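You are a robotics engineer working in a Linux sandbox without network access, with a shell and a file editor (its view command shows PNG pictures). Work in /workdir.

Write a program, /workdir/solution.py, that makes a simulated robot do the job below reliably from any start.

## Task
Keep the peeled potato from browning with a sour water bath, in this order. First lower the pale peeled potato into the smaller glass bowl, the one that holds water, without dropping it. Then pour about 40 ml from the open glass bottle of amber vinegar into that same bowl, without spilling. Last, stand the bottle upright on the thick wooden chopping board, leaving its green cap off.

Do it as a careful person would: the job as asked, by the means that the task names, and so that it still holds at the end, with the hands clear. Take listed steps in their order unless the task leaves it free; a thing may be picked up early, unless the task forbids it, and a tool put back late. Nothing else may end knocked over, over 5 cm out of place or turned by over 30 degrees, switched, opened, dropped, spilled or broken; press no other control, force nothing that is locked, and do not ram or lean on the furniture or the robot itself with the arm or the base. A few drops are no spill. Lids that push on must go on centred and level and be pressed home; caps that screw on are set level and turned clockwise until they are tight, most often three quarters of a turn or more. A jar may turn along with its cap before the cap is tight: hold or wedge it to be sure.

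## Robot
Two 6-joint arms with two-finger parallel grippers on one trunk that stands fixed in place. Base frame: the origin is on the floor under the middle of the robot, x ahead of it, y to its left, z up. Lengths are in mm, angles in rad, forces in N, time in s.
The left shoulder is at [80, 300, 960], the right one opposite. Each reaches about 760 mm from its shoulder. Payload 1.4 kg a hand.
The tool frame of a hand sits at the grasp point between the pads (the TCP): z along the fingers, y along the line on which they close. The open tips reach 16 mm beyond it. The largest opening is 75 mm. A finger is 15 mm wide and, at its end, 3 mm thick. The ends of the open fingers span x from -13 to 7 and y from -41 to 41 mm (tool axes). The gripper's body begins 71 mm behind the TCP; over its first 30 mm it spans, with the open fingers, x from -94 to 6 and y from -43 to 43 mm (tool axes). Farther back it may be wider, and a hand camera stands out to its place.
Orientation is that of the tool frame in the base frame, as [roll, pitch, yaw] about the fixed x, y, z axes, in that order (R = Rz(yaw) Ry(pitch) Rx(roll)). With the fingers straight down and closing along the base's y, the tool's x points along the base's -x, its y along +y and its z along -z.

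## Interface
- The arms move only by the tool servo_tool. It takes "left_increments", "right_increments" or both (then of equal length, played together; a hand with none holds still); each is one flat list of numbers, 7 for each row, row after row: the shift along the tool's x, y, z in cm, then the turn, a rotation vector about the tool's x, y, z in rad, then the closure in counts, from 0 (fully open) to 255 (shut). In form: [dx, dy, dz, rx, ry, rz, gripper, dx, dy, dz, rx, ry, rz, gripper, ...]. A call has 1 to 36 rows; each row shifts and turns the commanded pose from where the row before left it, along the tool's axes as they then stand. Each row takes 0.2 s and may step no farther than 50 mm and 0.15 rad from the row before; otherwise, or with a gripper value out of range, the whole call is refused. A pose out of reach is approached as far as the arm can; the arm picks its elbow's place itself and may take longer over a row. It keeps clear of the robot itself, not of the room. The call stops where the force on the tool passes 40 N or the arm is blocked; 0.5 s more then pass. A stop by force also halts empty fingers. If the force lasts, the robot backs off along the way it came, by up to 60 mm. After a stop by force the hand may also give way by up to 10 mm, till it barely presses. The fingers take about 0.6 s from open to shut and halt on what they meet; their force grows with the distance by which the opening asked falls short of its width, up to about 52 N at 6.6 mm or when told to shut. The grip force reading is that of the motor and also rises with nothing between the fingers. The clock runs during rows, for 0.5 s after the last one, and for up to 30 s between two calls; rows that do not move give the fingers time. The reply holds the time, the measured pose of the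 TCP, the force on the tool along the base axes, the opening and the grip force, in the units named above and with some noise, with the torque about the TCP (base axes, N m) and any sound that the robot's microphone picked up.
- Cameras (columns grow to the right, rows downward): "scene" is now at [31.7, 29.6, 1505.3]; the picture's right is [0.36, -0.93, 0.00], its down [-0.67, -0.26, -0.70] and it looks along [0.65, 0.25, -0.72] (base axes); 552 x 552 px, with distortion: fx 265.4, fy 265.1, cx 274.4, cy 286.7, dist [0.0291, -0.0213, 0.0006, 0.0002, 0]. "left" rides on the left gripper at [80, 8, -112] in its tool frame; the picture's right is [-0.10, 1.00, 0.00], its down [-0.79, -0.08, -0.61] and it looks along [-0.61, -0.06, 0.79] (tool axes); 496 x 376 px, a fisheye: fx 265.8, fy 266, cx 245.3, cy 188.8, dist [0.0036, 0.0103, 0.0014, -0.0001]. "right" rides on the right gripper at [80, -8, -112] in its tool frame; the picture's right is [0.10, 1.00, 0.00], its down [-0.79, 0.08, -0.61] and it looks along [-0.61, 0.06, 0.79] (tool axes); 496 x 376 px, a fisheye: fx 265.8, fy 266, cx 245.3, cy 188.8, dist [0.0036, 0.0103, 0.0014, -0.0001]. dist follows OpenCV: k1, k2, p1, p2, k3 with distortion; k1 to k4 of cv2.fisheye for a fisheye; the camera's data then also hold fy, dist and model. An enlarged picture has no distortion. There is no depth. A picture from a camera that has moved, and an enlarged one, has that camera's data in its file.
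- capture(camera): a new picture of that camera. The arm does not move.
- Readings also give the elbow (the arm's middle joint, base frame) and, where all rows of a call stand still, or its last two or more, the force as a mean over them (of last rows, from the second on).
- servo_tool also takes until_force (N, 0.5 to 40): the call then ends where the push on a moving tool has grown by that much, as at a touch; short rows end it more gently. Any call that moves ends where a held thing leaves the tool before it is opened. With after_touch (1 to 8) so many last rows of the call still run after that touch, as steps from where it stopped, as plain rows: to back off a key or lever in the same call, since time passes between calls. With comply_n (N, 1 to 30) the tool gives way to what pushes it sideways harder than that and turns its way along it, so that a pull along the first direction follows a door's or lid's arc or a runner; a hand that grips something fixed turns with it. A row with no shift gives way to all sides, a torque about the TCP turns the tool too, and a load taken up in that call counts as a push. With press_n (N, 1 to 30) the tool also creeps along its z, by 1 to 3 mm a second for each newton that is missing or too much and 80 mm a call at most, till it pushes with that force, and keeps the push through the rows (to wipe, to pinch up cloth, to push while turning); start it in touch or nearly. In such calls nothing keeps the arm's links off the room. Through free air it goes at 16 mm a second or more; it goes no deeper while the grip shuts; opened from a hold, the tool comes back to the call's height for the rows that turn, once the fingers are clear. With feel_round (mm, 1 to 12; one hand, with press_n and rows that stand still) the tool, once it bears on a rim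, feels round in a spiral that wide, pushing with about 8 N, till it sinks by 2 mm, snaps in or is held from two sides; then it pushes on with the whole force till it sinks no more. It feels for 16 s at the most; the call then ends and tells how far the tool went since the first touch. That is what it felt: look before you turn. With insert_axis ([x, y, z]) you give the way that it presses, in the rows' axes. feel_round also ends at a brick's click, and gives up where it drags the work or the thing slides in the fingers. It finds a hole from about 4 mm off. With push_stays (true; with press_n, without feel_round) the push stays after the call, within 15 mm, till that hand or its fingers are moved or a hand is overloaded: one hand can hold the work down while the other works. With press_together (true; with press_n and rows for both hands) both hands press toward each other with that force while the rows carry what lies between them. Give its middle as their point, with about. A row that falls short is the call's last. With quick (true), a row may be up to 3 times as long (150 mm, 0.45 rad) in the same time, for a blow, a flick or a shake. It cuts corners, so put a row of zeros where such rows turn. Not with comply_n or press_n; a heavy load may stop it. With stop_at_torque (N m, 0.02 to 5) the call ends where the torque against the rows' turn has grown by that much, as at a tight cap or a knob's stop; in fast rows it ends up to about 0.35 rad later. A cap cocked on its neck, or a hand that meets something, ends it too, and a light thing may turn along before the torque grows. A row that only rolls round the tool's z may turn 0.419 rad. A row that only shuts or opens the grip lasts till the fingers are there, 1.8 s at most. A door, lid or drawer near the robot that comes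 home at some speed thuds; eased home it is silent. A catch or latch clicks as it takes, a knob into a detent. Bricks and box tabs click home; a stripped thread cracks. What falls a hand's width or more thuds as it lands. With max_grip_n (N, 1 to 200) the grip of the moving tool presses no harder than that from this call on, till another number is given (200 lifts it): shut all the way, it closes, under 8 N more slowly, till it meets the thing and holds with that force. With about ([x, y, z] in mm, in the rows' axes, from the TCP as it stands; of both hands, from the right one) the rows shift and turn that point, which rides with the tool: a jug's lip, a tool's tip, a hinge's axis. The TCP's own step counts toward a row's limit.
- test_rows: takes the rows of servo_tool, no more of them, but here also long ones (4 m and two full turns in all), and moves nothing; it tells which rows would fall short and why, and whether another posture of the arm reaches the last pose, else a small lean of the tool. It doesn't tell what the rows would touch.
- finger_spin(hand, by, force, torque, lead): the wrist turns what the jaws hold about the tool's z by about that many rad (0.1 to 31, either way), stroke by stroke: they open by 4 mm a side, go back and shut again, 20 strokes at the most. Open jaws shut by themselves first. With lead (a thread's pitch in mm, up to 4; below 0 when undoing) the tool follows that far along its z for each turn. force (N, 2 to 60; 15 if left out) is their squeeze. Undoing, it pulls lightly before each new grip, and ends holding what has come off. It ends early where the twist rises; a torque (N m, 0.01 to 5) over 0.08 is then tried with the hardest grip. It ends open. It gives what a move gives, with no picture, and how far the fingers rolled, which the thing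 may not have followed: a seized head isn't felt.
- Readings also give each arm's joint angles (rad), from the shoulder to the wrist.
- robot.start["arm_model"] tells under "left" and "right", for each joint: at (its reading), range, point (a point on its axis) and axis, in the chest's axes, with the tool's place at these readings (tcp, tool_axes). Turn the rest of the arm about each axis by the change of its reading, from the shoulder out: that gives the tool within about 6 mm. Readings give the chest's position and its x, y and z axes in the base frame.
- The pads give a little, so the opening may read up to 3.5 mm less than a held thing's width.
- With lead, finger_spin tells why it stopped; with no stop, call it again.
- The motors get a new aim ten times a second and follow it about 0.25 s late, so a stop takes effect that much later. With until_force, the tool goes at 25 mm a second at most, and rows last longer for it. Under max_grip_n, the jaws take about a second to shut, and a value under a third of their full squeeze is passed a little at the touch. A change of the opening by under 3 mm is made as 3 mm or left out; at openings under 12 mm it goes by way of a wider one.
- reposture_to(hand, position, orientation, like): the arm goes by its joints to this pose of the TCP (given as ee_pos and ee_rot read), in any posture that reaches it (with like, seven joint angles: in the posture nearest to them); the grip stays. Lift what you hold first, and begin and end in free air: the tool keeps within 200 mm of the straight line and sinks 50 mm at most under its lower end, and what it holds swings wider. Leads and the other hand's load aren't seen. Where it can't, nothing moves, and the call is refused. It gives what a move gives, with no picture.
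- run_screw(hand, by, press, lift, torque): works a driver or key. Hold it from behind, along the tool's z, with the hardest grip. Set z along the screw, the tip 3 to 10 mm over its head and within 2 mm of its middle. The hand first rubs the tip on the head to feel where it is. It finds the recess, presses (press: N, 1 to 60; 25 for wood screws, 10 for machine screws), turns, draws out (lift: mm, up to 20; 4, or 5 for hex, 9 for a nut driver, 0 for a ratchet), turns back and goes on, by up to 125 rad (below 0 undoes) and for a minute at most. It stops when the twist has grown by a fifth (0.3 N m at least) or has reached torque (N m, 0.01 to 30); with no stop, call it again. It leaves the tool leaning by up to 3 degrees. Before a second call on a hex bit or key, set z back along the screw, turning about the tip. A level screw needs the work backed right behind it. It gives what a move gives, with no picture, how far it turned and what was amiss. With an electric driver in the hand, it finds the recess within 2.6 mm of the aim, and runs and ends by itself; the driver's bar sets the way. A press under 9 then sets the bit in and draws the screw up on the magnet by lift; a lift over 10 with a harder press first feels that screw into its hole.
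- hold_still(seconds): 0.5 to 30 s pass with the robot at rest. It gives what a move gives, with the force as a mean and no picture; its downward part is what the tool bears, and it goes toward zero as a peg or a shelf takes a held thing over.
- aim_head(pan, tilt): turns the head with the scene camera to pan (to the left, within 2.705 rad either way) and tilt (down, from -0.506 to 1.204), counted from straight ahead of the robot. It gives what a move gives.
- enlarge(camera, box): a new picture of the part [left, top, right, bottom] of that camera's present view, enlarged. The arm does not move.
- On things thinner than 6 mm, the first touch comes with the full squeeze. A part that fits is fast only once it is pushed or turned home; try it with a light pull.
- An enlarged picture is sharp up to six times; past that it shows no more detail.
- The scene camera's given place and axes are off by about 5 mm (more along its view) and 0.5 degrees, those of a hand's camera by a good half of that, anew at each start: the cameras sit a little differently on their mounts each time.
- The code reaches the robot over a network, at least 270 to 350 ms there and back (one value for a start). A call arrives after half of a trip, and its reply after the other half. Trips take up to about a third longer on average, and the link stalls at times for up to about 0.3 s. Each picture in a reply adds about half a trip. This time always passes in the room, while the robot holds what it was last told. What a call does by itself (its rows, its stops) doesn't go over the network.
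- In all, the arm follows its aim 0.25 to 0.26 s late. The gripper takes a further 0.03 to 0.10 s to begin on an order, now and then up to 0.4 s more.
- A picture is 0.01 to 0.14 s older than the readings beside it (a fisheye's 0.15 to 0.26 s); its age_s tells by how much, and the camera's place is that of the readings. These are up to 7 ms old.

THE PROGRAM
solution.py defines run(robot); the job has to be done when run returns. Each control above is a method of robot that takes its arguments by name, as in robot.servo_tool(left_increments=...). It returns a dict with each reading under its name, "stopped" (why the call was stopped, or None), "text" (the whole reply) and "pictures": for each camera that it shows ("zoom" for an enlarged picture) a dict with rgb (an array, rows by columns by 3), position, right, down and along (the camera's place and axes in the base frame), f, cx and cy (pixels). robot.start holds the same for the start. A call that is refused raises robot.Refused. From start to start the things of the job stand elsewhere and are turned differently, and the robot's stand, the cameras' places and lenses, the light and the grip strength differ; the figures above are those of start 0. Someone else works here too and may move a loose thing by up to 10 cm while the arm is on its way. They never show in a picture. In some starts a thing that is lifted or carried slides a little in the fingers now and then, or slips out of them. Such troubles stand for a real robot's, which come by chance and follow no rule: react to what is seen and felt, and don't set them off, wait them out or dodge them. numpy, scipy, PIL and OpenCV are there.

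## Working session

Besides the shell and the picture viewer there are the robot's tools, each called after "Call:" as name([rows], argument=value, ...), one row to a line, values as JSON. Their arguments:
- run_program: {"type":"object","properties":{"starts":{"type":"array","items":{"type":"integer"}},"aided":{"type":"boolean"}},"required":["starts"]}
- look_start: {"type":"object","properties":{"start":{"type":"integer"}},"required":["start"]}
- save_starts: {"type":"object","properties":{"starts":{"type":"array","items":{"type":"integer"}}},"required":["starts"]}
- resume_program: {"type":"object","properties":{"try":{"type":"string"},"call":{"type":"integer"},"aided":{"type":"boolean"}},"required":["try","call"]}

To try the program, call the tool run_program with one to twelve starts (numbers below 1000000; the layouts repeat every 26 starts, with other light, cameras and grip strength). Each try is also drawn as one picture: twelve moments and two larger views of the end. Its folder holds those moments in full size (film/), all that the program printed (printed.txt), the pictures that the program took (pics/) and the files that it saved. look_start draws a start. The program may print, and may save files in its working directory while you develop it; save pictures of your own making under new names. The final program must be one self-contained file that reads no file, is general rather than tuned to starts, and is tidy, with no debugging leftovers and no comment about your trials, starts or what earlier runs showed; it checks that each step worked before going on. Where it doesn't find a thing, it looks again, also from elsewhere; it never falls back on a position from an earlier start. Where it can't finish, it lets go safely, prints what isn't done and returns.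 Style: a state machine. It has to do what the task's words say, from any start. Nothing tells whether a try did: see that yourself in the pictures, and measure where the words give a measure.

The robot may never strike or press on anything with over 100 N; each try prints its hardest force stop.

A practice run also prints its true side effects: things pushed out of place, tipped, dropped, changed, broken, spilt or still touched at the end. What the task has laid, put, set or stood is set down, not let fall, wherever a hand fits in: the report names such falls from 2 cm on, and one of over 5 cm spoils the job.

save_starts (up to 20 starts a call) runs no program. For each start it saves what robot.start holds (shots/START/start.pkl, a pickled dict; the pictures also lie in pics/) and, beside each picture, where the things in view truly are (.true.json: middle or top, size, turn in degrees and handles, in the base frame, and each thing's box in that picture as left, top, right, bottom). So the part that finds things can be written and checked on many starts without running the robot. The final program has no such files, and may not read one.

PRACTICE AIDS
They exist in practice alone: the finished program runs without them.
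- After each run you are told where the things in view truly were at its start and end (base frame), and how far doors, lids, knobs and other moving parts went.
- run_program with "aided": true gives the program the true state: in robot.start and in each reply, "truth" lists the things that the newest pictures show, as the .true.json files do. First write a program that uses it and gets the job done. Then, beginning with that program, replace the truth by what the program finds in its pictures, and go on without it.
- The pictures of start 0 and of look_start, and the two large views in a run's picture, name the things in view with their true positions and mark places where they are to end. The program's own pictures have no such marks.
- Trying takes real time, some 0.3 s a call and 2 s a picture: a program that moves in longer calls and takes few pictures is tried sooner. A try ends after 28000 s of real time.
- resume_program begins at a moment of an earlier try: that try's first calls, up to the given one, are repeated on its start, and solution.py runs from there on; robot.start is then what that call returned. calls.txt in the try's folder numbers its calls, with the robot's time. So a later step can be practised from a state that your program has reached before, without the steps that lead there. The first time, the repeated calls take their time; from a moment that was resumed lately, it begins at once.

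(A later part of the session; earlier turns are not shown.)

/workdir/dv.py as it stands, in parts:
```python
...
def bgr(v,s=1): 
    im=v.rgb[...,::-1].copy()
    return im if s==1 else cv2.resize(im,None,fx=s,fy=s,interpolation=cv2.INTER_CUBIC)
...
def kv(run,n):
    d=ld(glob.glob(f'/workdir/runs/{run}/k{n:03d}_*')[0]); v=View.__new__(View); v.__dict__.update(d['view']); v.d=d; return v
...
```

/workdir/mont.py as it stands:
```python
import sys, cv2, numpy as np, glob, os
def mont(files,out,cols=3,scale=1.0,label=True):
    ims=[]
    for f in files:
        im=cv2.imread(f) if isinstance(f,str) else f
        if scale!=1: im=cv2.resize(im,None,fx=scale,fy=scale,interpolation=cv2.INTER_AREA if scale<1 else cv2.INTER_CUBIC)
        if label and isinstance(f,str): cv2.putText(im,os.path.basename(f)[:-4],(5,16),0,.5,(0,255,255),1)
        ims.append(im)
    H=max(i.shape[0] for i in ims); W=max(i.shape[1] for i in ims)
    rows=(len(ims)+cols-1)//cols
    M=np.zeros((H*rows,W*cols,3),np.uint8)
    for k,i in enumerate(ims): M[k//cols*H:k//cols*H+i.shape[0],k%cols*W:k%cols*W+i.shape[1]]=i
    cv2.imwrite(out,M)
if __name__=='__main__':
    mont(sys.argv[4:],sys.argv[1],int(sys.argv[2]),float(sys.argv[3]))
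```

```bash
cd /workdir && cat src/f_plan.py
```

```text
# ---------------------------------------------------------------- planning

NEAR_BOTTLE, STANDOFF = 60.0, (140.0, 35.0)  # back from the grasp of a bottle, and up
BOTTLE_LIFT = ((11.0, 25.0), (35.0, 60.0))
CARRYING_LEAN, POURING_LEAN = rad(48.0), rad(54.0)  # held more level, the bottle bends the wrist so far that it counts as blocked


class Scene:
    """What is known of the table."""

    def __init__(self):
        self.board = self.bowl = self.potato = self.bottle = None
        self.overview = self.open_wood = None

    def things(self):
        return [thing for thing in (self.bowl, self.potato, self.bottle) if thing]

    def distance(self, points, but=None):
        """Distance to the table, to the things on it, and to its ends, where the other kitchenware stands."""
        ahead, left = np.moveaxis(((points - self.board.centre) @ self.board.axes)[..., :2], -1, 0)
        table = np.maximum(points[..., 2] - TABLE_TOP, -BOARD_HALF[0] - 40.0 - ahead)
        between_ends = np.minimum(BOARD_HALF[1] + 40.0 - left, points[..., 1] + 460.0)
        ends = np.maximum.reduce([between_ends, points[..., 2] - TABLE_TOP - 160.0, 330.0 - points[..., 0]])
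        others = [thing.distance(points) for thing in (self.board, self.potato, self.bottle) if thing and thing is not but]
        return np.minimum.reduce([table, ends, self.bowl.distance(points, hollow=but is self.bowl)] + others)


def hand_balls(opening):
    """Balls (x, y, z, radius; tool axes) that hold the fingers, the gripper's body and the camera."""
    h = opening / 2
    side = np.array([[4, h + 1, 14, 4], [-5, h + 1, 14, 4], [0, h + 5, -15, 9], [-26, h + 5, -15, 10], [-42, h + 7, -36, 15],
                     [-4, h + 11, -58, 18], [-40, h + 11, -58, 18], [-75, h + 11, -60, 18],
                     [-4, 31, -84, 21], [-44, 31, -84, 21], [-84, 31, -84, 21], [83, 6, -122, 24]], float)
    middle = [[-44, 0, -115, 38], [-44, 0, -150, 38], [10, 0, -122, 16], [45, 0, -122, 16]]
    return np.vstack([side, side * [1, -1, 1, 1], middle])


def holding(bottle):
    """Balls that hold a hand and the bottle in it."""
    return np.vstack([hand_balls(2 * BOTTLE_RADIUS), bottle.balls()])


class Planner:
    """Searches poses and routes for one arm that keep within its joints' travel and clear of the scene."""

    EASY, FAIR, HARD, UNFIT = 4.0, 14.0, 50.0, 100.0  # costs

    def __init__(self, offsets, scene):
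        self.offsets, self.kinematics, self.scene = offsets, offsets.kinematics, scene
        self.reserved = []  # balls (middles, radii) that the other arm takes up

    def angles(self, p, R):
        return self.kinematics.angles(p - self.offsets.values[6:], R)

    def body(self, angles, balls):
        """Middles and radii of balls that hold the forearm and wrist, with those that ride on the hand."""
        joints, axes, (p, R) = self.kinematics.chain(angles)
        elbow, knuckle, wrist = (joints[..., k, :] for k in (2, 3, 4))
        arm = np.stack([elbow, (3 * elbow + knuckle) / 4, (elbow + knuckle) / 2, (elbow + 3 * knuckle) / 4,
                        knuckle, wrist, wrist + 65.0 * axes[..., 4, :]], -2)
        points = np.concatenate([p[..., None, :] + balls[:, :3] @ np.swapaxes(R, -1, -2), arm], -2)
        return points + self.offsets.values[6:], np.append(balls[:, 3], [50.0, 45.0, 45.0, 45.0, 52.0, 45.0, 45.0])

    def clearance(self, angles, balls, but=None):
        """The least gap between the arm and the scene or the robot's trunk."""
        points, radii = self.body(angles, balls)
        trunk = np.hypot(over(points[..., 0], 100.0), over(np.abs(points[..., 1]), 170.0))[..., :len(balls)]
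        gaps = [self.scene.distance(points, but) - radii, trunk - balls[:, 3]]
        for middles, sizes in self.reserved:
            apart = cdist(points.reshape(-1, 3), middles) - sizes
            gaps.append(apart.min(-1).reshape(points.shape[:-1]) - radii)
        return np.concatenate(gaps, -1).min(-1)

    def strain(self, poses, balls, but=None, gap=12.0):
        """Cost of batches of poses: it grows near the joints' ends and under the wanted gap."""
        angles = np.stack([self.angles(*pose) for pose in poses])
        room, clear = self.offsets.room(angles).min(0), self.clearance(angles, balls, but).min(0)
        return (3.0 * (over(0.2, room) / 0.16) ** 2 + 3.0 * (over(gap, clear) / gap) ** 2
                + self.UNFIT * ((room < 0.04) | (clear < 0.0)))

    def search(self, poses, cost, bounds, most=HARD):
        """The poses for the parameters within bounds that cost least; None where even they cost too much."""
        low, high = np.array(bounds, float).T
        trials = np.random.default_rng(0).uniform(low, high, (2000, len(low)))
        found = [climb(lambda t: -cost(np.clip(t, low, high)), start, (high - low) / 10, 8, 60)
                 for start in trials[np.argsort(cost(trials))[:3]]]
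        best, score = max(found, key=lambda f: f[1])
        log('plan', np.round(np.clip(best, low, high), 2).tolist(), -score)  # DEV
        return poses(np.clip(best, low, high)) if -score < most else None

    def route(self, start, goal, balls, but=None, upright=None):
        """Poses from start to goal by the joints, bending round what is in the way; None if there is no way."""
        a, b = self.angles(*start), self.angles(*goal)
        t = np.linspace(0, 1, 25)[:, None]
        bumps = np.hstack([4 * t * (1 - t) ** 3 * 2.37, 4 * t ** 3 * (1 - t) * 2.37])
        ends = np.stack([a, b])
        wanted = np.interp(t[:, 0], [0, 0.3, 0.7, 1], np.insert(np.minimum(self.clearance(ends, balls, but), 25.0), 1, [25, 25]))
        least_room = min(0.04, self.offsets.room(ends).min())

        def paths(bends):
            return a + (b - a) * t + bumps @ bends.reshape(-1, 2, 6)

        def cost(bends):
            path = paths(bends)
            clear = self.clearance(path, balls, but)
            total = (over(wanted, clear) ** 2).mean(-1) / 10.0 + 4.0 * (bends ** 2).sum(-1)
            total += self.UNFIT * (clear < np.minimum(wanted - 2.0, 4.0)).any(-1)
            total += 2000.0 * over(least_room, self.offsets.room(path)).max(-1)
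            if upright is not None:
                standing = (self.kinematics.chain(path)[2][1] @ upright)[..., 2]
                total += 500.0 * over(standing[:, [0, -1]].min() - 0.1, standing).max(-1)
            return total

        bends = np.zeros(12)
        for spread in (0.12, 0.25, 0.5):
            if cost(bends[None])[0] > (0.3 if spread < 0.2 else 20.0):
                bends = climb(lambda trials: -cost(trials), bends, np.full(12, spread), 8, 60)[0]
        log('route', cost(bends[None])[0], np.abs(bends).max())  # DEV
        if cost(bends[None])[0] >= self.UNFIT:
            return None
        p, R = self.kinematics.chain(paths(bends)[0])[2]
        return list(zip(p[1:-1] + self.offsets.values[6:], R[1:-1])) + [goal]

    def leaned(self, p, R, more):
        """Batches of poses with the fingers leaning more outward, as a wrist needs it higher up."""
        return p, turn(more[..., None] * unit(np.cross(p - self.kinematics.base, UP))) @ R

    def board_view(self, camera):
        """A pose well clear of everything, from which the hand camera looks steeply on open wood."""
        scene = self.scene
        wood = level_grid(scene.board.centre, 180.0, 60.0).reshape(-1, 3)
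        wood = wood[scene.bowl.distance(wood + 40.0 * UP) > 15.0]

        def view(trials):
            return trials[..., :3], hand_axes(*trials.T[3:])

        def cost(trials):
            p, R = view(trials)
            pixels = camera.project((wood - p[:, None]) @ R)
            steep = -unit(wood - (p + R @ camera.origin)[:, None])[..., 2]
            seen = (steep * camera.shows(pixels, 20) * (pixels[..., 1] < 230)).mean(-1)
            return self.strain([(p, R)], hand_balls(75.0) + [0, 0, 0, 35.0], gap=20.0) - 10.0 * seen + trials[:, 5] ** 2

        return self.search(view, cost, [(280, 450), (-200, 400), (1040, 1160), (-1.2, 1.2), (0.1, 1.0), (-1.2, 1.2)])

    def lookout(self, camera, place):
        """A pose near the trunk from which the hand camera sees a place over its fingers."""
        def view(trials):
            return trials[..., :3], hand_axes(*trials.T[3:])

        def cost(trials):
            p, R = view(trials)
            pixel = camera.project(((place - p)[:, None] @ R)[:, 0])
            return self.strain([(p, R)], hand_balls(75.0), gap=45.0) + (((pixel - [245.0, 120.0]) / 30.0) ** 2).sum(-1) + trials[:, 5] ** 2

        return self.search(view, cost, [(260, 340), (-450, 450), (1100, 1250), (-1.5, 1.5), (0.4, 1.7), (-0.5, 0.5)])

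    def potato_grasp(self, most=HARD):
        """Poses for a grasp across the potato's long axis: well short of it, near it, on it, and lifted."""
        potato = self.scene.potato

        def poses(trials):
            side, skew, pitch, tilt, short, more = trials.T
            R = euler_axes(potato.yaw + np.pi * (side > 0) + skew, pitch, tilt)
            p = potato.centre - short[..., None] * R[..., 2]
            return [self.leaned(p - 60.0 * R[..., 2] + 15.0 * UP, R, more / 2), (p - 38.0 * R[..., 2], R), (p, R),
                    self.leaned(p + (BOWL_HEIGHT + 20.0) * UP, R, more)]

        def cost(trials):
            before, near, grasp, lifted = poses(trials)
            return (self.strain([grasp], hand_balls(75.0), potato, 6.0) + self.strain([before, near, lifted], hand_balls(75.0), potato)
                    + ((trials[:, 1:] / [0.15, 0.7, 0.3, 8.0, 0.3]) ** 2).sum(-1))

        return self.search(poses, cost, [(-1, 1), (-0.45, 0.45), (-1.2, -0.3), (-0.6, 0.6), (-3, 9), (0, 0.6)], most)

    def potato_release(self, held, place, reach, unfit):
        """Poses above and on a spot near the place, for the held potato; unfit gives the cost of its middle and long axis."""
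        def poses(trials):
            R = euler_axes(*trials.T[:3])
            height = np.linalg.norm((R @ held.axes)[..., 2, :] * POTATO_HALF, axis=-1)
            p = place + np.stack([trials[..., 3], trials[..., 4], height], -1) - R @ held.centre
            return [self.leaned(p + (BOWL_HEIGHT + 20.0) * UP, R, trials[..., 5]), (p, R)]

        def cost(trials):
            above, (p, R) = poses(trials)
            midway, lengthwise = self.leaned(p + 40.0 * UP, R, 0.4 * trials[:, 5]), R @ held.axes[:, 0]
            return (self.strain([above, midway, (p, R)], hand_balls(75.0), self.scene.bowl) + unfit(p + R @ held.centre, lengthwise)
                    + (lengthwise[:, 2] / 0.25) ** 2 + (trials[:, 5] / 0.3) ** 2)

        return self.search(poses, cost, [(-np.pi, np.pi), (-1.1, 0.3), (-0.8, 0.8), (-reach, reach), (-reach, reach), (0, 0.5)])

    def bottle_grasp(self, most=HARD):
        """The hand's axes, and the height on the bottle, for a grasp on its body from the side."""
        bottle = self.scene.bottle
        way = bottle.foot - self.kinematics.base

        def grasp(trials):
            return hand_axes(math.atan2(way[1], way[0]) + trials[..., 0], trials[..., 1]), trials[..., 2]

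        def cost(trials):
            poses = [beside(bottle, *grasp(trials), *off) for off in ((0, 0), (NEAR_BOTTLE, 0), STANDOFF, *BOTTLE_LIFT)]
            usual = (((trials - [0.0, rad(67.0), 90.0]) / [0.5, 0.07, 6.0]) ** 2).sum(-1)
            stretch = (over(0.75, self.angles(*poses[0])[:, 2]) / 0.08) ** 2
            return self.strain(poses, hand_balls(75.0), bottle, 20.0) + usual + stretch

        return self.search(grasp, cost, [(-1.2, 1.2), (rad(60.0), rad(78.0)), (86.0, 112.0)], most)

    def bottle_lift(self, grasp):
        """Poses that lift the bottle from that grasp, the last one fit for carrying it."""
        bottle = self.scene.bottle
        balls = holding(bottle.moved(*inverse(*beside(bottle, *grasp))))
        lift = [beside(bottle, *grasp, *off) for off in BOTTLE_LIFT]
        p, R = lift[-1]
        ways = np.array([unit((self.kinematics.base - p) * [1, 1, 0]), UP])

        def cost(trials):
            poses = [carrying(p + trials @ ways, R), (p + 0.5 * trials @ ways, R)]
            return self.strain(poses, balls, bottle, 25.0) + (((trials - [60.0, 60.0]) / [150.0, 50.0]) ** 2).sum(-1)

        return self.search(lambda best: lift + [carrying(p + best @ ways, R)], cost, [(0, 280), (10, 100)])

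    def pour(self, held, tilts):
        """A way to tip the held bottle over the bowl, with the fingers dipped: a function from the tilt to the hand's pose."""
        level = upright_axes(held)
        pivot = held.at(100.0)

        def pose(trials, tilt):
            azimuth, aside, inset, height = trials.T
            way = heading(azimuth - np.pi / 2 + aside)
            place = self.scene.bowl.rim + height[..., None] * UP - way * (inset[..., None] + BOTTLE_HEIGHT - 100.0)
            R = turn(tilt * np.cross(UP, way)) @ turn(azimuth[..., None] * UP) @ level
            return place - R @ pivot, R

        def cost(trials):
            poses = [pose(trials, tilt) for tilt in tilts]
            return (self.strain(poses, holding(held), gap=25.0) + ((lean_of(poses[-1][1]) - POURING_LEAN) / 0.03) ** 2
                    + (((trials - [0.0, 0.7, 15.0, 30.0]) / [0.4, 1.0, 10.0, 40.0]) ** 2).sum(-1))

        return self.search(lambda best: partial(pose, best), cost, [(-1.0, 0.8), (0.3, 1.3), (0, 35), (30, 130)])

    def bottle_show(self, held, tilt, azimuth):
        """A pose beside the bowl that leans the held bottle forward, so that its liquid shows above the label."""
        level = upright_axes(held)

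        def pose(trials):
            way = heading(trials[..., 3] + trials[..., 4])
            R = turn(tilt * np.cross(UP, way)) @ turn(trials[..., 3:4] * UP) @ level
            return self.scene.bowl.rim + trials[..., :3] - R @ held.at(130.0), R

        def cost(trials):
            return (self.strain([pose(trials)], holding(held), gap=35.0)
                    + (((trials - [-30.0, 130.0, 90.0, azimuth, 0.0]) / [100.0, 60.0, 50.0, 0.12, 0.15]) ** 2).sum(-1))

        return self.search(pose, cost, [(-170, 100), (0, 200), (50, 160), (-0.9, 0.5), (-0.8, 0.8)])

    def watch(self, camera, bottle, holder):
        """A pose from which the hand camera has a level side view of the leaning bottle, past the hand that holds it."""
        middle = bottle.at(130.0)
        side = unit(np.cross(bottle.axis, UP))
        closing = holder[1][:, 1] * np.sign(holder[1][:, 1] @ side)

        def pose(trials):
            R = hand_axes(*trials.T[3:])
            return middle + trials[..., :3] - R @ camera.origin, R

        def cost(trials):
            p, R = pose(trials)
            pixel = camera.project(((middle - p)[:, None] @ R)[:, 0])
            distance, sight = np.linalg.norm(trials[:, :3], axis=-1), unit(-trials[:, :3])
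            return (self.strain([(p, R)], hand_balls(75.0), gap=45.0) + (((pixel - [245.0, 95.0]) / [40.0, 12.0]) ** 2).sum(-1)
                    + ((distance - 350.0) / 50.0) ** 2 + ((sight[:, 2] - 0.03) / 0.02) ** 2
                    + (np.linalg.norm(sight + unit(side + closing), axis=-1) / 0.15) ** 2)

        return self.search(pose, cost, [(-200, 100), (-460, -250), (-40, 10), (0.3, 2.0), (0.7, 1.8), (-1.2, 1.2)])

    def bottle_stand(self, held, unfit):
        """Poses that stand the held bottle and draw back from it; unfit gives the cost of places for its foot."""
        level, board = upright_axes(held), self.scene.board

        def poses(trials):
            foot = board.put(board.centre + trials * [1, 1, 0])
            way = foot - self.kinematics.base
            azimuth = np.arctan2(way[..., 1], way[..., 0]) + trials[..., 2]
            R = turn(azimuth[..., None] * UP) @ level
            return [(foot - R @ held.foot - back * heading(azimuth) + up * UP, R) for back, up in ((0, 0), (65, 12), (105, 45))]

        def cost(trials):
            p, R = poses(trials)[0]
            carried = self.strain([carrying(p + 55.0 * UP, R)], holding(held), gap=40.0)
            return (carried + self.strain(poses(trials), hand_balls(75.0), gap=20.0) + unfit(p + R @ held.foot)
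                    + (trials[:, 2] / 0.5) ** 2)

        return self.search(poses, cost, [(-170, 220), (-480, 220), (-1.2, 1.2)])


def beside(bottle, R, height, back=0.0, up=0.0):
    """The pose that grasps a standing bottle at that height, drawn back level and raised."""
    return bottle.foot + np.multiply.outer(height + up, UP) + 5.0 * R[..., 2] - back * unit(R[..., 2] * [1, 1, 0]), R


def carrying(p, R):
    """The pose with the fingers dipped about their closing line, to carry the bottle."""
    dip = over(lean_of(R), CARRYING_LEAN)
    return p, turn(dip[..., None] * unit(np.cross(UP, R[..., 2]))) @ R


def upright_axes(held):
    """The hand's axes with the held bottle upright and the fingers toward the base's x."""
    left = unit(np.cross(held.axis, UP))
    return np.array([np.cross(left, held.axis), left, held.axis])
```

```bash
cd /workdir && cat src/g_arm.py src/x8.py t63.py dv.py
```

```text
# ---------------------------------------------------------------- the robot

class Setback(Exception):
    """A step did not work as planned."""


def required(plan, what):
    if plan is None:
        raise Setback(f"no {what} was found")
    return plan


class Arm:
    """One arm: where it truly is, moves given as poses in the base frame, and its camera."""

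    STIFFNESS = np.array([80.0, 80.0, 80.0, 10.0, 10.0, 10.0])  # N m / rad
    FRICTION = np.array([0.003, 0.009, 0.006, 0.005, 0.004, 0.005])  # rad by which a joint trails its command
    LOAD_FRICTION = np.array([0.0, 0.0007, 0.001, 0.0011, 0.0, 0.0])  # and more for each newton it bears

    def __init__(self, robot, side, scene):
        self.robot, self.side, self.scene = robot, side, scene
        self.outward = 1.0 if side == "left" else -1.0
        self.kinematics = Kinematics(robot.start["arm_model"][side], np.array(robot.start["chest position"]))
        self.offsets = Offsets(self.kinematics)
        self.planner = Planner(self.offsets, scene)
        self.grip, self.held, self.weight, self.mount = OPEN, None, 0.0, None
        self.rest = (np.array([265.0, 480.0 * self.outward, 1060.0]), hand_axes(0.6 * self.outward, 0.3))
        self.way_out = []
        self.read(robot.start)
        self.command, self.target = self.reading, self.kinematics.angles(*self.reading)
        self.course, self.trim = np.zeros(6), np.zeros(6)
        self.camera = View(robot.start["pictures"][side]).moved(*inverse(*self.reading))

    def read(self, reply):
        self.reading = (np.array(reply[self.side + "_ee_pos"], float),
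                        Rotation.from_euler("xyz", reply[self.side + "_ee_rot"]).as_matrix())
        self.joints = reply[self.side + "_joint angles"]
        self.opening, self.clock = reply[self.side + "_gripper_width"], reply["time_s"]
        self.reply = reply  # DEV

    @property
    def pose(self):
        return self.offsets.true_pose(*self.reading)

    def balls(self):
        return np.vstack([hand_balls(self.opening)] + ([self.held.balls()] if self.held else []))

    def hides(self, view):
        """Mask of the pixels of another camera's picture that this arm may cover."""
        mask = np.zeros((view.height, view.width), np.uint8)
        for point, radius in zip(*self.planner.body(self.planner.angles(*self.pose), self.balls())):
            depth = (point - view.origin) @ view.axes[:, 2]
            if depth > 100.0:
                cv2.circle(mask, np.clip(view.project(point), -5000, 5000).astype(int).tolist(),
                           int((radius + 8.0) * view.focal[0] / depth), 1, -1)
        return mask > 0

    @property
    def aim(self):
        return self.offsets.true_pose(*self.kinematics.chain(self.target)[2])

    def needed_command(self):
        """The pose to command so that the soft joints come to rest at their targets, under the load they bear."""
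        points, axes, (p, R) = self.kinematics.chain(self.target)
        load = p + R @ self.held.centre if self.held else p
        sag = dot(axes, np.cross(load - points, -self.weight * UP)) / 1000.0 / self.STIFFNESS
        angles = self.target - sag + self.course * (self.FRICTION + max(self.weight, 0.0) * self.LOAD_FRICTION) + self.trim
        return self.kinematics.chain(np.clip(angles, self.kinematics.low, self.kinematics.high))[2]

    def play(self, poses, weights=(), **options):
        """A row for each pose. The weights (N) are what the hand bears in the last rows."""
        commands = [self.command]
        for pose, self.weight in zip(poses, [self.weight] * (len(poses) - len(weights)) + list(weights)):
            angles = self.kinematics.angles(*self.offsets.read_pose(*pose))
            self.target, self.course = angles, np.clip(self.course + (angles - self.target) / 0.008, -1.0, 1.0)
            commands += between(commands[-1], self.needed_command(), 45.0, 0.14)
        for first in range(1, len(commands), MOST_ROWS):
            self.send(commands[first:first + MOST_ROWS], **options)
        log('  move', self.side[0], len(commands) - 1, self.pose[0], 'err', self.pose[0] - poses[-1][0], deg(turn_vector(self.pose[1] @ poses[-1][1].T)), 'w', self.opening, 't', self.reply['time_s'], 'lead %.0f %.2f' % (norm(self.command[0] - self.reading[0]), norm(turn_vector(self.command[1].T @ self.reading[1]))), *[l for l in self.reply['text'].split('\n') if 'sound' in l or 'hear' in l])  # DEV
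        with open('joints.txt', 'a') as f: print(self.outward, len(poses), self.weight, *self.target, *self.kinematics.angles(*self.reading), *self.kinematics.angles(*self.command), *self.course, *self.trim, file=f)  # DEV

    def send(self, commands, **options):
        rows = [[*(R0.T @ (p1 - p0) / 10.0), *turn_vector(R0.T @ R1), self.grip]
                for (p0, R0), (p1, R1) in zip([self.command] + commands, commands)]
        reply = self.robot.servo_tool(**{self.side + "_increments": np.ravel(rows).tolist()}, **options)
        self.command = commands[-1]
        self.read(reply)
        lost = self.held is not None and self.opening < self.held.WIDTHS[0] - 8.0
        if lost or reply["stopped"] or "out of reach" in reply["text"]:
            log(' | '.join(l for l in reply['text'].split('\n') if not l.startswith(('chest', 'left_', 'right_')))[:700], reply['stopped'])  # DEV
            if lost:
                self.held, self.weight, self.way_out = None, 0.0, self.way_out[-1:]
            self.stay()
            raise Setback(f"the {self.side} hand lost its hold" if lost else f"the {self.side} arm was stopped")

    def stay(self):
        """A stop leaves the command unknown: set it outright to the one that keeps the hand where it is."""
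        self.target, self.course, self.trim = self.kinematics.angles(*self.reading), np.zeros(6), np.zeros(6)
        self.command = p, R = self.needed_command()
        self.read(self.robot.reposture_to(hand=self.side, position=p.tolist(), like=self.joints,
                                          orientation=Rotation.from_matrix(R).as_euler("xyz").tolist()))

    def glide(self, waypoints, **pace):
        self.play(paced(self.aim, waypoints, **pace))

    def miss(self):
        """How far the hand is from its aim: in mm, and a turn as the way it makes at a hand's length."""
        (p, R), (aim, axes) = self.pose, self.aim
        return max(norm(p - aim), 120.0 * norm(turn_vector(R.T @ axes)))

    def settle(self, within):
        """Trim the command until the aim is read as reached. A hand that meets something stops trying."""
        before, trim = 50.0, self.trim
        for _ in range(4):
            miss, error = self.miss(), self.target - self.kinematics.angles(*self.reading)
            if miss <= within or miss > max(0.9 * before, 10.0):
                break
            self.course = np.clip(self.course + error / 0.008, -1.0, 1.0)
            before, self.trim = miss, self.trim + 0.5 * error
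            self.play([self.aim] * 2)
        if self.miss() > max(within, 8.0):
            self.trim = trim
        if self.miss() > within + 12.0:
            raise Setback(f"the {self.side} arm fell short")

    def go(self, waypoints, within=3.0, **pace):
        self.glide(waypoints, **pace)
        self.settle(within)

    def route(self, goal):
        """A way that keeps clear of the scene, and does not tip a held bottle."""
        upright = self.held.axis if isinstance(self.held, Bottle) else None
        return required(self.planner.route(self.aim, goal, self.balls(), upright=upright), f"free way for the {self.side} arm")

    def travel(self, goal, within=4.0, **pace):
        route = self.route(goal)
        self.way_out, self.trim = [], np.zeros(6)
        self.go(route, within, **pace)

    def set_grip(self, closure, rows=5, **options):
        self.grip = closure
        self.play([self.aim] * rows, **options)

    def take(self, thing, force, lift):
        """Close on a thing that lies between the fingers, check its width, take up its weight and lift it."""
        self.set_grip(SHUT, 7, max_grip_n=force)
        log('grip', self.opening, self.reply[self.side + '_finger_force'])  # DEV
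        if not thing.WIDTHS[0] < self.opening < thing.WIDTHS[1]:
            raise Setback(f"the {self.side} hand missed its grasp")
        self.held, self.way_out = thing.moved(*inverse(*self.pose)), lift
        self.back_out()
        self.settle(15.0)

    def set_down(self, pose, way_out, closure=OPEN):
        """Lower what is held from above a pose till it is borne, and let go. Gives it as it then stands."""
        p, R = pose
        near, down = (p + 20.0 * UP, R), (p - 3.0 * UP, R)
        self.play(paced(self.aim, [near], 50.0, 0.35) + paced(near, [down], 25.0) + [down] * 12, np.linspace(self.weight, -2.0, 12))
        rise = self.pose[0][2] - p[2]
        log('borne at', rise)  # DEV
        if not -22.0 < rise < 45.0:
            raise Setback(f"the {self.side} hand found no footing for its load")
        self.play([(p + rise * UP, R)] * 4, np.linspace(-2.0, 0.0, 4))
        thing, self.held, self.way_out = self.held.moved(*self.pose), None, way_out
        self.set_grip(closure)
        return thing

    def back_out(self):
        """Leave a tight place by the way that was noted for it, first taking up the weight of what is held."""
        poses = paced(self.aim, self.way_out, 65.0, 0.35) if self.way_out else []
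        if self.held and self.weight <= 0.0:
            self.play([self.aim] * 8 + poses, [*np.linspace(self.weight, self.held.WEIGHT, 8)] + [self.held.WEIGHT] * len(poses))
        elif poses:
            self.play(poses)
        self.way_out = []

    def withdraw(self):
        """Take the empty hand to rest beside the table."""
        self.back_out()
        self.grip = OPEN
        if norm(self.aim[0] - self.rest[0]) > 50.0:
            self.travel(self.rest, 20.0)

    def look(self, at=None):
        """The hand camera's picture, truly placed; enlarged round the points that are given."""
        if at is None:
            view = View(self.robot.capture(camera=self.side)["pictures"][self.side])
            R = view.axes @ self.camera.axes.T
            self.reading = (view.origin - R @ self.camera.origin, R)
        else:
            box = self.camera.nudged(self.mount, np.zeros(3)).moved(*self.pose).box(at, 16)
            view = View(self.robot.enlarge(camera=self.side, box=box)["pictures"]["zoom"])
        view = view.moved(*inverse(*self.reading))
        if self.mount is None:
            self.mount = mount_shift(view)
        view = view.nudged(self.mount, np.zeros(3)).moved(*self.pose)
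        keep(self.side, dict(view=vars(view), pose=self.pose, reading=self.reading, held=self.held and vars(self.held)))  # DEV
        return view

    def locate(self):
        """Look, and learn from the board's grain where the hand truly is. Gives the picture, and whether that worked."""
        view = self.look()
        error = locate_camera(view, self.scene)
        if error:
            in_hand = view.moved(*inverse(*self.pose))
            self.offsets.learn(self.reading, view.origin, *error)
            view = in_hand.moved(*self.pose)
        return view, error is not None


class Head:
    """The head camera."""

    def __init__(self, robot):
        self.robot, self.aimed, self.view = robot, None, None

    def aim(self, pan, tilt):
        if self.aimed != (pan, tilt):
            self.robot.aim_head(pan=pan, tilt=tilt)
            self.aimed = (pan, tilt)
        self.view = View(self.robot.capture(camera="scene")["pictures"]["scene"])
        keep('head', dict(view=vars(self.view)))  # DEV

    def zoom(self, points):
        view = View(self.robot.enlarge(camera="scene", box=self.view.box(points, 4))["pictures"]["zoom"])
        keep('zoom', dict(view=vars(view)))  # DEV
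        return view


class Troubled(Job):
    seen = set()
    def once(self, name):
        new = name not in self.seen
        self.seen.add(name)
        if new: log('FAKE', name)
        return new
    def find_loose_things(self, zoom, last_bottle=None):
        if zoom == self.head.zoom and 'hand' not in self.seen:
            self.scene.open_wood = (~covered(self.scene.overview, self.scene.things(), 4)).astype(np.float32)
            return False
        return super().find_loose_things(zoom, last_bottle)
    def search_by_hand(self):
        self.once('hand')
        return super().search_by_hand()
    def lift_potato(self, arm):
        if self.once('potato'):
            p = self.scene.potato
            self.scene.potato = Potato(p.centre + [-35.0, -25.0, 0.0], turn(UP * 0.3) @ p.axes)
        super().lift_potato(arm)
        if self.once('slip'):
            arm.play(paced(arm.aim, [(arm.aim[0] - 70 * UP, arm.aim[1])], 60.0))
            held, arm.held = arm.held, None
            arm.set_grip(OPEN)
            arm.play(paced(arm.aim, [(arm.aim[0] + 70 * UP, arm.aim[1])], 60.0))
            arm.held, arm.grip = held, SHUT
    def lower_potato(self):
        if 'slip' in self.seen and self.left.opening < 70 and self.left.opening > 45 and self.once('bowl'):
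            self.scene.bowl = Bowl(self.scene.bowl.foot + [-40.0, -45.0, 0.0])
        return super().lower_potato()
    def lift_bottle(self, arm):
        if self.once('bottle' + arm.side):
            self.scene.bottle = Bottle(self.scene.bottle.foot + [-30.0, -55.0 if arm.side == 'right' else 40.0, 0.0])
        super().lift_bottle(arm)
    def measure(self):
        if self.sips == 2 and self.once('bowl2'):
            self.scene.bowl = Bowl(self.scene.bowl.foot + [45.0, -40.0, 0.0])
        return super().measure()


def run(robot):
    Troubled(robot).run()
from dv import *
ims=[]
for n,f in ((71,(421.3,-127.5,920.1)),(72,(421.3,-127.5,920.1)),(104,(416.1,-135.5,921))):
    v=kv('039_start7',n); im=bgr(v); drawb(im,v,Bottle(f)); ims.append(im)
cv2.imwrite('dbg/m.png',np.hstack(ims))
import sys, glob, pickle, os, json, time
for _f in sorted(glob.glob('/workdir/src/[a-w]_*.py')): exec(compile(open(_f).read(),_f,'exec'))
from mont import mont
np.set_printoptions(precision=1,suppress=True,linewidth=200)
def log(*a): pass
def keep(*a): pass
def ld(f): return pickle.load(open(f,'rb'))
def vw(r): return View(list(r['pictures'].values())[0])
def tr(r): return {t['name']:t for t in r['truth']}
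def bgr(v,s=1): 
    im=v.rgb[...,::-1].copy()
    return im if s==1 else cv2.resize(im,None,fx=s,fy=s,interpolation=cv2.INTER_CUBIC)
def draw(im,v,P,col=(0,255,255),s=1,closed=False,dots=False):
    q=(v.project(P)+.5)*s-.5
    if dots:
        for a in q.reshape(-1,2):
            if np.abs(a).max()<5000: cv2.circle(im,(int(a[0]*16),int(a[1]*16)),20,col,-1,cv2.LINE_AA,4)
    else: cv2.polylines(im,[np.clip(q*16,-1e6,1e6).astype(np.int32)],closed,col,1,cv2.LINE_AA,4)
def circ(c,r,n=60):
    a=np.linspace(0,2*np.pi,n); return np.asarray(c,float)+r*np.c_[np.cos(a),np.sin(a),0*a]
def kv(run,n):
    d=ld(glob.glob(f'/workdir/runs/{run}/k{n:03d}_*')[0]); v=View.__new__(View); v.__dict__.update(d['view']); v.d=d; return v
def drawb(im,v,b,col=(0,255,255),s=1):
    F=BottleFinder(v); o=F.outline(b.foot[None],b.axis[None])[0]
    for k in (0,1): draw(im,v,o[k][::2],col,s,dots=True)
    draw(im,v,F.arc(b.foot[None],b.axis[None],RING_HEIGHT,RING_RADIUS,np.linspace(-1.5,1.5,9))[0],col,s,dots=True)
    draw(im,v,F.arc(b.foot[None],b.axis[None],1.5,30.8,np.linspace(-1.5,1.5,9))[0],col,s,dots=True)
```

```bash
cd /workdir && ls runs/039_start7 | head -30; ls runs/039_start7/pics | head -20; ls runs/039_start7/pics | wc -l; grep -nE 'STATE|SETBACK|^bottle|sight|FAKE|borne|overseen' runs/039_start7/log.txt | cut -c1-170
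```

```text
calls.txt
film
film.png
joints.txt
k001_head.pkl
k002_zoom.pkl
k003_head.pkl
k004_zoom.pkl
k005_head.pkl
k006_zoom.pkl
k007_head.pkl
k008_zoom.pkl
k009_head.pkl
k010_zoom.pkl
k011_left.pkl
k012_left.pkl
k013_left.pkl
k014_left.pkl
k015_left.pkl
k016_left.pkl
k017_left.pkl
k018_right.pkl
k019_right.pkl
k020_right.pkl
k021_left.pkl
k022_left.pkl
k023_head.pkl
k024_zoom.pkl
k025_zoom.pkl
k026_zoom.pkl
000_left.json
000_left.png
000_right.json
000_right.png
000_scene.json
000_scene.png
005_scene.json
005_scene.png
006_zoom.json
006_zoom.png
008_scene.json
008_scene.png
009_zoom.json
009_zoom.png
011_scene.json
011_scene.png
012_zoom.json
012_zoom.png
014_scene.json
014_scene.png
426
1:STATE clear_view
4:STATE survey
20:STATE search_by_hand
21:FAKE hand
32:bottle [693.1 -88.4 925.8] 0.379 0.128 0.426
33:bottle [373.4 191.  960.6] 0.329 0.038 0.489
44:bottle [677.9 -79.  920.4] 0.714 0.783 0.634
47:STATE choose_step
49:STATE pick_potato
50:FAKE potato
61:SETBACK the potato is not where it was
62:STATE recover
63:STATE clear_hands
66:STATE survey
72:bottle [655.9 -95.4 921.4] 0.593 0.913 0.686
73:STATE choose_step
75:STATE pick_potato
94:FAKE slip
98:STATE lower_potato
102:SETBACK the left hand lost its hold
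103:STATE recover
104:STATE clear_hands
108:STATE survey
114:bottle [655.9 -95.4 921.3] 0.562 0.906 0.689
115:STATE choose_step
117:STATE pick_potato
136:STATE lower_potato
137:FAKE bowl
147:STATE lower_potato
156:borne at -0.336
162:STATE survey
167:bottle [656.4 -95.4 920.8] 0.51 0.905 0.684
168:STATE choose_step
171:STATE relay_bottle
172:FAKE bottleright
180:overseen True (0.9107808470726013, 0.691650927066803)
181:sight [  6.1 -17.5   5.6] [-0.5  2.5] 0.0 0.374
182:SETBACK the bottle is not where it was
183:STATE recover
184:STATE clear_hands
187:STATE survey
191:bottle [656.6 -97.1 921.8] 0.702 0.914 0.718
192:STATE choose_step
195:STATE relay_bottle
203:overseen True (0.9274599552154541, 0.6750767230987549)
204:sight [12.6  7.5 13.2] [-1.   0.6] 0.537 0.727
207:overseen True (0.92899489402771, 0.587804913520813)
208:sight [-2.2  5.4  4.1] [ 0.1 -0.2] 0.0 0.654
211:overseen False (0.9071922898292542, 0.4984198212623596)
219:borne at -2.433
225:STATE survey
229:bottle [ 421.3 -127.5  920.1] 0.39 0.816 0.444
230:bottle [ 418.6 -128.2  921.6] 0.863 0.832 0.442
231:bottle [417.8 444.  920.7] 0.513 -0.004 0.401
235:bottle [ 419.7 -126.1  919.1] 0.889 0.846 0.431
236:bottle [ 419.5 -126.1  919.2] 0.92 0.843 0.431
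237:bottle [420.3 445.7 919.4] 0.228 -0.0 0.419
241:bottle [ 418.2 -128.6  921.2] 1.188 0.819 0.434
242:bottle [ 418.8 -128.8  921.3] 1.291 0.833 0.439
243:bottle [422.2 448.3 921.2] 0.754 0.008 0.396
247:bottle [ 422.1 -124.4  920.2] 0.48 0.824 0.436
248:bottle [ 423.2 -125.1  917.9] 0.822 0.844 0.437
249:bottle [420.6 444.6 920.9] 0.667 0.006 0.404
253:bottle [ 416.1 -135.5  918.7] 2.991 0.876 0.602
254:STATE choose_step
256:STATE pick_bottle
257:FAKE bottleleft
265:overseen True (0.8416842818260193, 0.4603286385536194)
266:sight [ 6.9 -9.  -5.5] [1.5 0.8] 0.237 0.535
270:overseen True (0.8559876084327698, 0.45443758368492126)
271:sight [ 3.6  2.3 -0.3] [0.6 0.5] 0.0 0.447
272:SETBACK the bottle is not where it was
273:STATE recover
274:STATE clear_hands
278:STATE survey
282:bottle [ 422.6 -128.   919.2] 0.403 0.82 0.439
283:bottle [ 422.1 -127.9  918.2] 0.62 0.829 0.441
284:bottle [424.3 450.6 918.7] 0.917 0.003 0.407
288:bottle [ 419.3 -126.1  919.7] 0.93 0.838 0.429
289:bottle [ 416.8 -122.   921.1] 0.814 0.844 0.439
290:bottle [386.8 399.5 960.9] 0.325 0.005 0.399
294:bottle [ 418.5 -128.9  921.9] 1.228 0.819 0.442
295:bottle [ 418.4 -128.6  919.6] 1.004 0.824 0.425
296:bottle [422.8 448.8 920.7] 0.738 0.006 0.399
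300:bottle [ 421.8 -125.6  920.6] 0.365 0.825 0.444
301:bottle [ 421.4 -128.4  921.2] 0.791 0.83 0.442
302:bottle [421.7 445.8 917.3] 0.862 -0.001 0.421
306:bottle [ 420.3 -129.3  920.3] 1.046 0.851 0.463
307:bottle [ 418.9 -124.   920.4] 0.516 0.855 0.433
308:bottle [390.  405.2 959.5] 1.026 0.005 0.427
309:STATE search_by_hand
317:bottle [ 425.4 -163.2  922.1] 2.731 0.588 0.636
320:STATE choose_step
322:STATE pick_bottle
330:sight [1.5 6.4 1.6] [-1.1 -1. ] -0.002 0.565
331:SETBACK the bottle is not where it was
332:STATE recover
333:STATE clear_hands
336:STATE survey
340:bottle [ 420.6 -124.2  920.7] 0.73 0.824 0.395
341:bottle [ 421.  -129.7  919.6] 0.923 0.83 0.434
342:bottle [385.  404.5 958.6] 1.066 0.003 0.418
346:bottle [ 419.5 -126.   919.5] 0.869 0.841 0.429
347:bottle [ 419.7 -125.9  919.3] 0.828 0.845 0.43
348:bottle [421.1 447.1 917.7] 0.274 0.006 0.423
352:bottle [ 413.2 -134.1  919.8] 2.88 0.832 0.583
353:STATE choose_step
355:STATE pick_bottle
363:overseen True (0.8229688405990601, 0.4353300929069519)
364:sight [ 1.5 -1.5 12.4] [3.4 2.2] 0.31 0.702
367:overseen True (0.8418916463851929, 0.45604217052459717)
368:sight [-0.5 -0.4  0.9] [1.2 0.9] 0.0 0.633
371:overseen True (0.84487384557724, 0.4204865097999573)
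375:STATE approach_bowl
383:STATE measure
384:first sighting [-3.9 -0.9 -0.1] [ 0.2  1.2 -0.5]
388:STATE sip
400:STATE measure
404:STATE sip
413:STATE measure
414:FAKE bowl2
418:STATE sip
420:STATE approach_bowl
433:STATE measure
434:first sighting [-3.3 -1.5  0. ] [ 0.2  1.  -0.5]
438:STATE sip
447:STATE measure
451:STATE sip
460:STATE measure
464:STATE sip
472:STATE measure
476:STATE sip
484:STATE measure
488:STATE sip
495:STATE measure
499:STATE sip
506:STATE measure
510:STATE leave_bowl
514:STATE put_bottle_down
519:borne at -4.134
525:STATE survey
529:bottle [450.2 354.3 961.1] 0.844 0.937 0.616
530:STATE choose_step
```

```bash
cd /workdir && sed -n 195,226p runs/039_start7/log.txt | cut -c1-200; ls runs/039_start7/k0[6-7]*; ls runs/039_start7/film; cat runs/039_start7/printed.txt | tail -20
```

```text
STATE relay_bottle
plan [344.02, 10.03, 1160.0, 0.7, 0.69, -0.02] -4.597
route 0.101 0.115
  move r 21 [ 344.    10.4 1157.8] err [-0.1  0.4 -2.2] [-0.4  0.5 -0.3] w 74.9 t 225.3 lead 1 0.01
locate 85 82 0.199 [-1.8 -0.5 -0.9] [ 0.2 -0.2 -0. ]
plan [0.0, 1.17, 89.96] 0.0
route 0.0 0.0
  move r 11 [ 528.3 -139.4 1043. ] err [ 0.4  0.5 -1. ] [-0.4  0.6 -0.2] w 74.9 t 229.4 lead 4 0.02
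overseen True (0.9274599552154541, 0.6750767230987549)
sight [12.6  7.5 13.2] [-1.   0.6] 0.537 0.727
plan [0.0, 1.17, 89.96] 0.0
  move r 9 [ 613.9 -106.4 1007.8] err [-0.9 -0.6 -1.2] [0.  0.2 0. ] w 74.9 t 234.5 lead 3 0.01
overseen True (0.92899489402771, 0.587804913520813)
sight [-2.2  5.4  4.1] [ 0.1 -0.2] 0.0 0.654
plan [99.46, 55.6] 0.077
  move r 9 [ 668.4  -80.1 1010. ] err [-0.8  0.3  1. ] [-0.1 -0.2  0.2] w 74.9 t 239.3 lead 5 0.01
overseen False (0.9071922898292542, 0.4984198212623596)
  move r 7 [ 669.3  -81.  1009.1] err [ 0.1 -0.6  0.1] [-0.4 -0.  -0.1] w 61.9 t 243.1 lead 5 0.01
grip 61.9 58.9
  move r 25 [ 543.5 -124.5 1123.6] err [ 0.8  1.3 -1. ] [-0.3  0.1  0.3] w 61.9 t 249.0 lead 47 0.16
plan [-170.0, -349.48, -0.0] 0.0
route 0.0 0.0
  move r 9 [ 426.8 -122.5 1063.6] err [ 1.3  1.2 -0.5] [0.1 0.2 0.1] w 61.6 t 252.3 lead 49 0.18
  move r 26 [ 426.  -120.3 1006.6] err [0.5 3.4 0.6] [-0.1 -0.3  0.6] w 61.6 t 258.4 lead 25 0.08
borne at -2.433
  move r 4 [ 426.6 -120.8 1007.8] err [1.1 3.  1.2] [-0.  -0.5  0.5] w 61.6 t 260.1 lead 6 0.02
  move r 5 [ 426.5 -120.6 1007.8] err [1.  3.2 1.2] [-0.  -0.5  0.5] w 74.5 t 262.5 lead 6 0.02
  move r 12 [ 330.3 -167.7 1054.5] err [-0.7  1.7  0.4] [-0.1 -0.3  0.6] w 74.5 t 266.3 lead 4 0.01
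route 0.113 0.141
  move r 15 [ 264.6 -478.3 1060.3] err [-0.4  1.7  0.3] [-0.1  0.1  0.3] w 74.5 t 270.3 lead 3 0.01
STATE survey
find board (np.float64(32.89099452806553), (np.float64(590.0), np.float64(230.0), np.float64(0.0)), np.float64(0.4051660606169567))
runs/039_start7/k060_right.pkl
runs/039_start7/k061_zoom.pkl
runs/039_start7/k062_right.pkl
runs/039_start7/k063_zoom.pkl
runs/039_start7/k064_right.pkl
runs/039_start7/k065_right.pkl
runs/039_start7/k066_zoom.pkl
runs/039_start7/k067_right.pkl
runs/039_start7/k068_right.pkl
runs/039_start7/k069_head.pkl
runs/039_start7/k070_zoom.pkl
runs/039_start7/k071_zoom.pkl
runs/039_start7/k072_zoom.pkl
runs/039_start7/k073_zoom.pkl
runs/039_start7/k074_zoom.pkl
runs/039_start7/k075_zoom.pkl
runs/039_start7/k076_zoom.pkl
runs/039_start7/k077_head.pkl
runs/039_start7/k078_zoom.pkl
runs/039_start7/k079_zoom.pkl
00_0s.png
01_23s.png
02_62s.png
03_109s.png
04_161s.png
05_215s.png
06_293s.png
07_369s.png
08_442s.png
09_531s.png
10_621s.png
11_666s.png
Setback: the potato is not where it was
Setback: the left hand lost its hold
Setback: the bottle is not where it was
Setback: the bottle is not where it was
Setback: the bottle is not where it was
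Done (40 ml poured).
```

View /workdir/runs/039_start7/film.png

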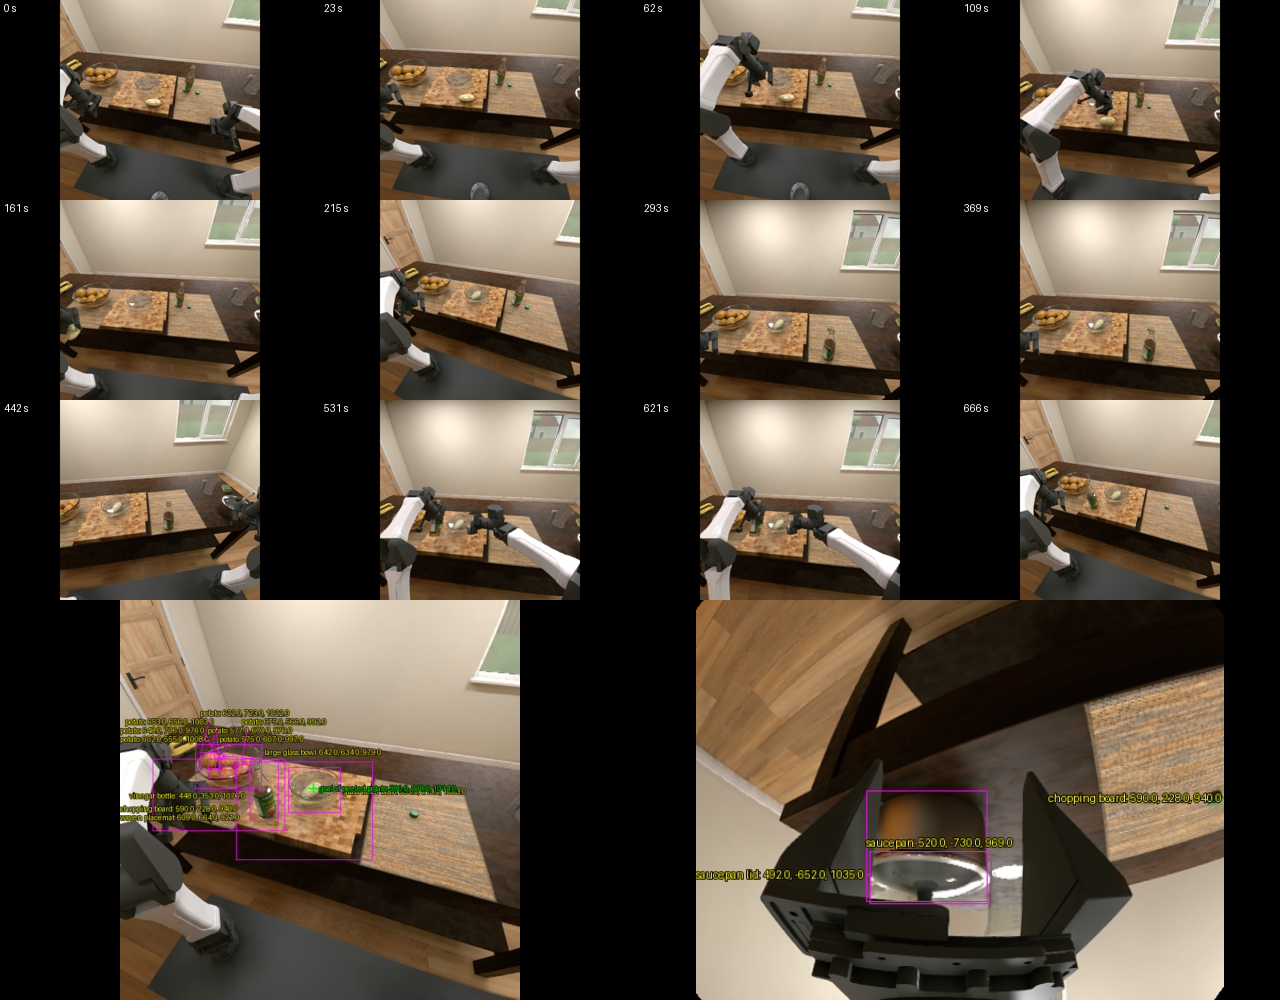

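```bash
cd /workdir && cat > t64.py <<'E'
from dv import *
ims=[]
for n in (68,70,72,104):
    v=kv('039_start7',n); im=bgr(v); ims.append(cv2.resize(im,(int(im.shape[1]*600/im.shape[0]),600)))
cv2.imwrite('dbg/m.png',np.vstack([np.pad(np.hstack(ims[:2]),((0,0),(0,0),(0,0))), np.pad(np.hstack(ims[2:]),((0,0),(0,np.hstack(ims[:2]).shape[1]-np.hstack(ims[2:]).shape[1]),(0,0)))]))
E
python3 t64.py; cat shots/7/pics/*scene.true.json | python3 -c "
import json,sys
d=json.load(sys.stdin)
for t in (d if isinstance(d,list) else d.get('things',d)): print(t)" | cut -c1-250
```

```text
{'name': 'peeled potato', 'centre': [434.0, 141.0, 983.0], 'size': [108.0, 54.0, 47.0], 'yaw': -84.0, 'tilt': 3, 'foot_top_z': [957.0, 1009.0], 'box': [235, 273, 278, 293]}
{'name': 'glass water bowl', 'centre': [590.0, 218.0, 1003.0], 'size': [195.0, 195.0, 86.0], 'yaw': 90.0, 'tilt': 0, 'foot_top_z': [960.0, 1046.0], 'box': [204, 200, 277, 264]}
{'name': 'vinegar bottle', 'centre': [652.0, -89.0, 1038.0], 'size': [66.0, 66.0, 233.0], 'yaw': -59.0, 'tilt': 0, 'foot_top_z': [921.0, 1155.0], 'box': [338, 178, 375, 260]}
{'name': 'chopping board', 'centre': [590.0, 228.0, 940.0], 'size': [440.0, 429.0, 40.0], 'yaw': 90.0, 'tilt': 0, 'foot_top_z': [920.0, 960.0], 'box': [134, 195, 321, 324]}
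{'name': 'woven placemat', 'centre': [609.0, -202.0, 921.0], 'corners': [[369.0, -9.0, 921.0], [370.0, -395.0, 921.0], [849.0, -398.0, 921.0], [849.0, -8.0, 921.0]], 'top_z': 921.0, 'own_corners': [[849.0, -398.0, 921.0], [849.0, -8.0, 921.0], [369.0
{'name': 'lid', 'centre': [649.0, -180.0, 929.0], 'size': [32.0, 32.0, 18.0], 'yaw': 90.0, 'tilt': 0, 'foot_top_z': [920.0, 938.0], 'box': [374, 250, 386, 261]}
{'name': 'potato', 'centre': [575.0, 607.0, 997.0], 'size': [90.0, 66.0, 58.0], 'yaw': 33.0, 'tilt': 5, 'foot_top_z': [965.0, 1029.0], 'box': [100, 207, 122, 223]}
{'name': 'potato', 'centre': [602.0, 555.0, 1008.0], 'size': [82.0, 54.0, 50.0], 'yaw': -175.0, 'tilt': 24, 'foot_top_z': [969.0, 1048.0], 'box': [122, 202, 144, 219]}
{'name': 'potato', 'centre': [577.0, 670.0, 976.0], 'size': [87.0, 58.0, 52.0], 'yaw': 84.0, 'tilt': 31, 'foot_top_z': [926.0, 1025.0], 'box': [82, 210, 101, 224]}
{'name': 'saucepan lid', 'centre': [492.0, -652.0, 1035.0], 'size': [180.0, 180.0, 58.0], 'yaw': -70.0, 'tilt': 0, 'foot_top_z': [1006.0, 1065.0], 'handles': [[492.0, -652.0, 1058.0]], 'box': [570, 277, 589, 320]}
{'name': 'saucepan', 'centre': [520.0, -730.0, 969.0], 'size': [344.0, 178.0, 97.0], 'yaw': -70.0, 'tilt': 0, 'foot_top_z': [920.0, 1017.0], 'handles': [[557.0, -833.0, 1005.0]], 'box': [550, 283, 589, 324]}
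{'name': 'woven placemat', 'centre': [609.0, 664.0, 921.0], 'corners': [[369.0, 859.0, 921.0], [369.0, 469.0, 921.0], [849.0, 469.0, 921.0], [849.0, 859.0, 921.0]], 'top_z': 921.0, 'own_corners': [[849.0, 469.0, 921.0], [849.0, 859.0, 921.0], [369.0,
{'name': 'large glass bowl', 'centre': [642.0, 634.0, 979.0], 'size': [276.0, 276.0, 114.0], 'yaw': 90.0, 'tilt': 0, 'foot_top_z': [921.0, 1037.0], 'box': [60, 172, 160, 239]}
```

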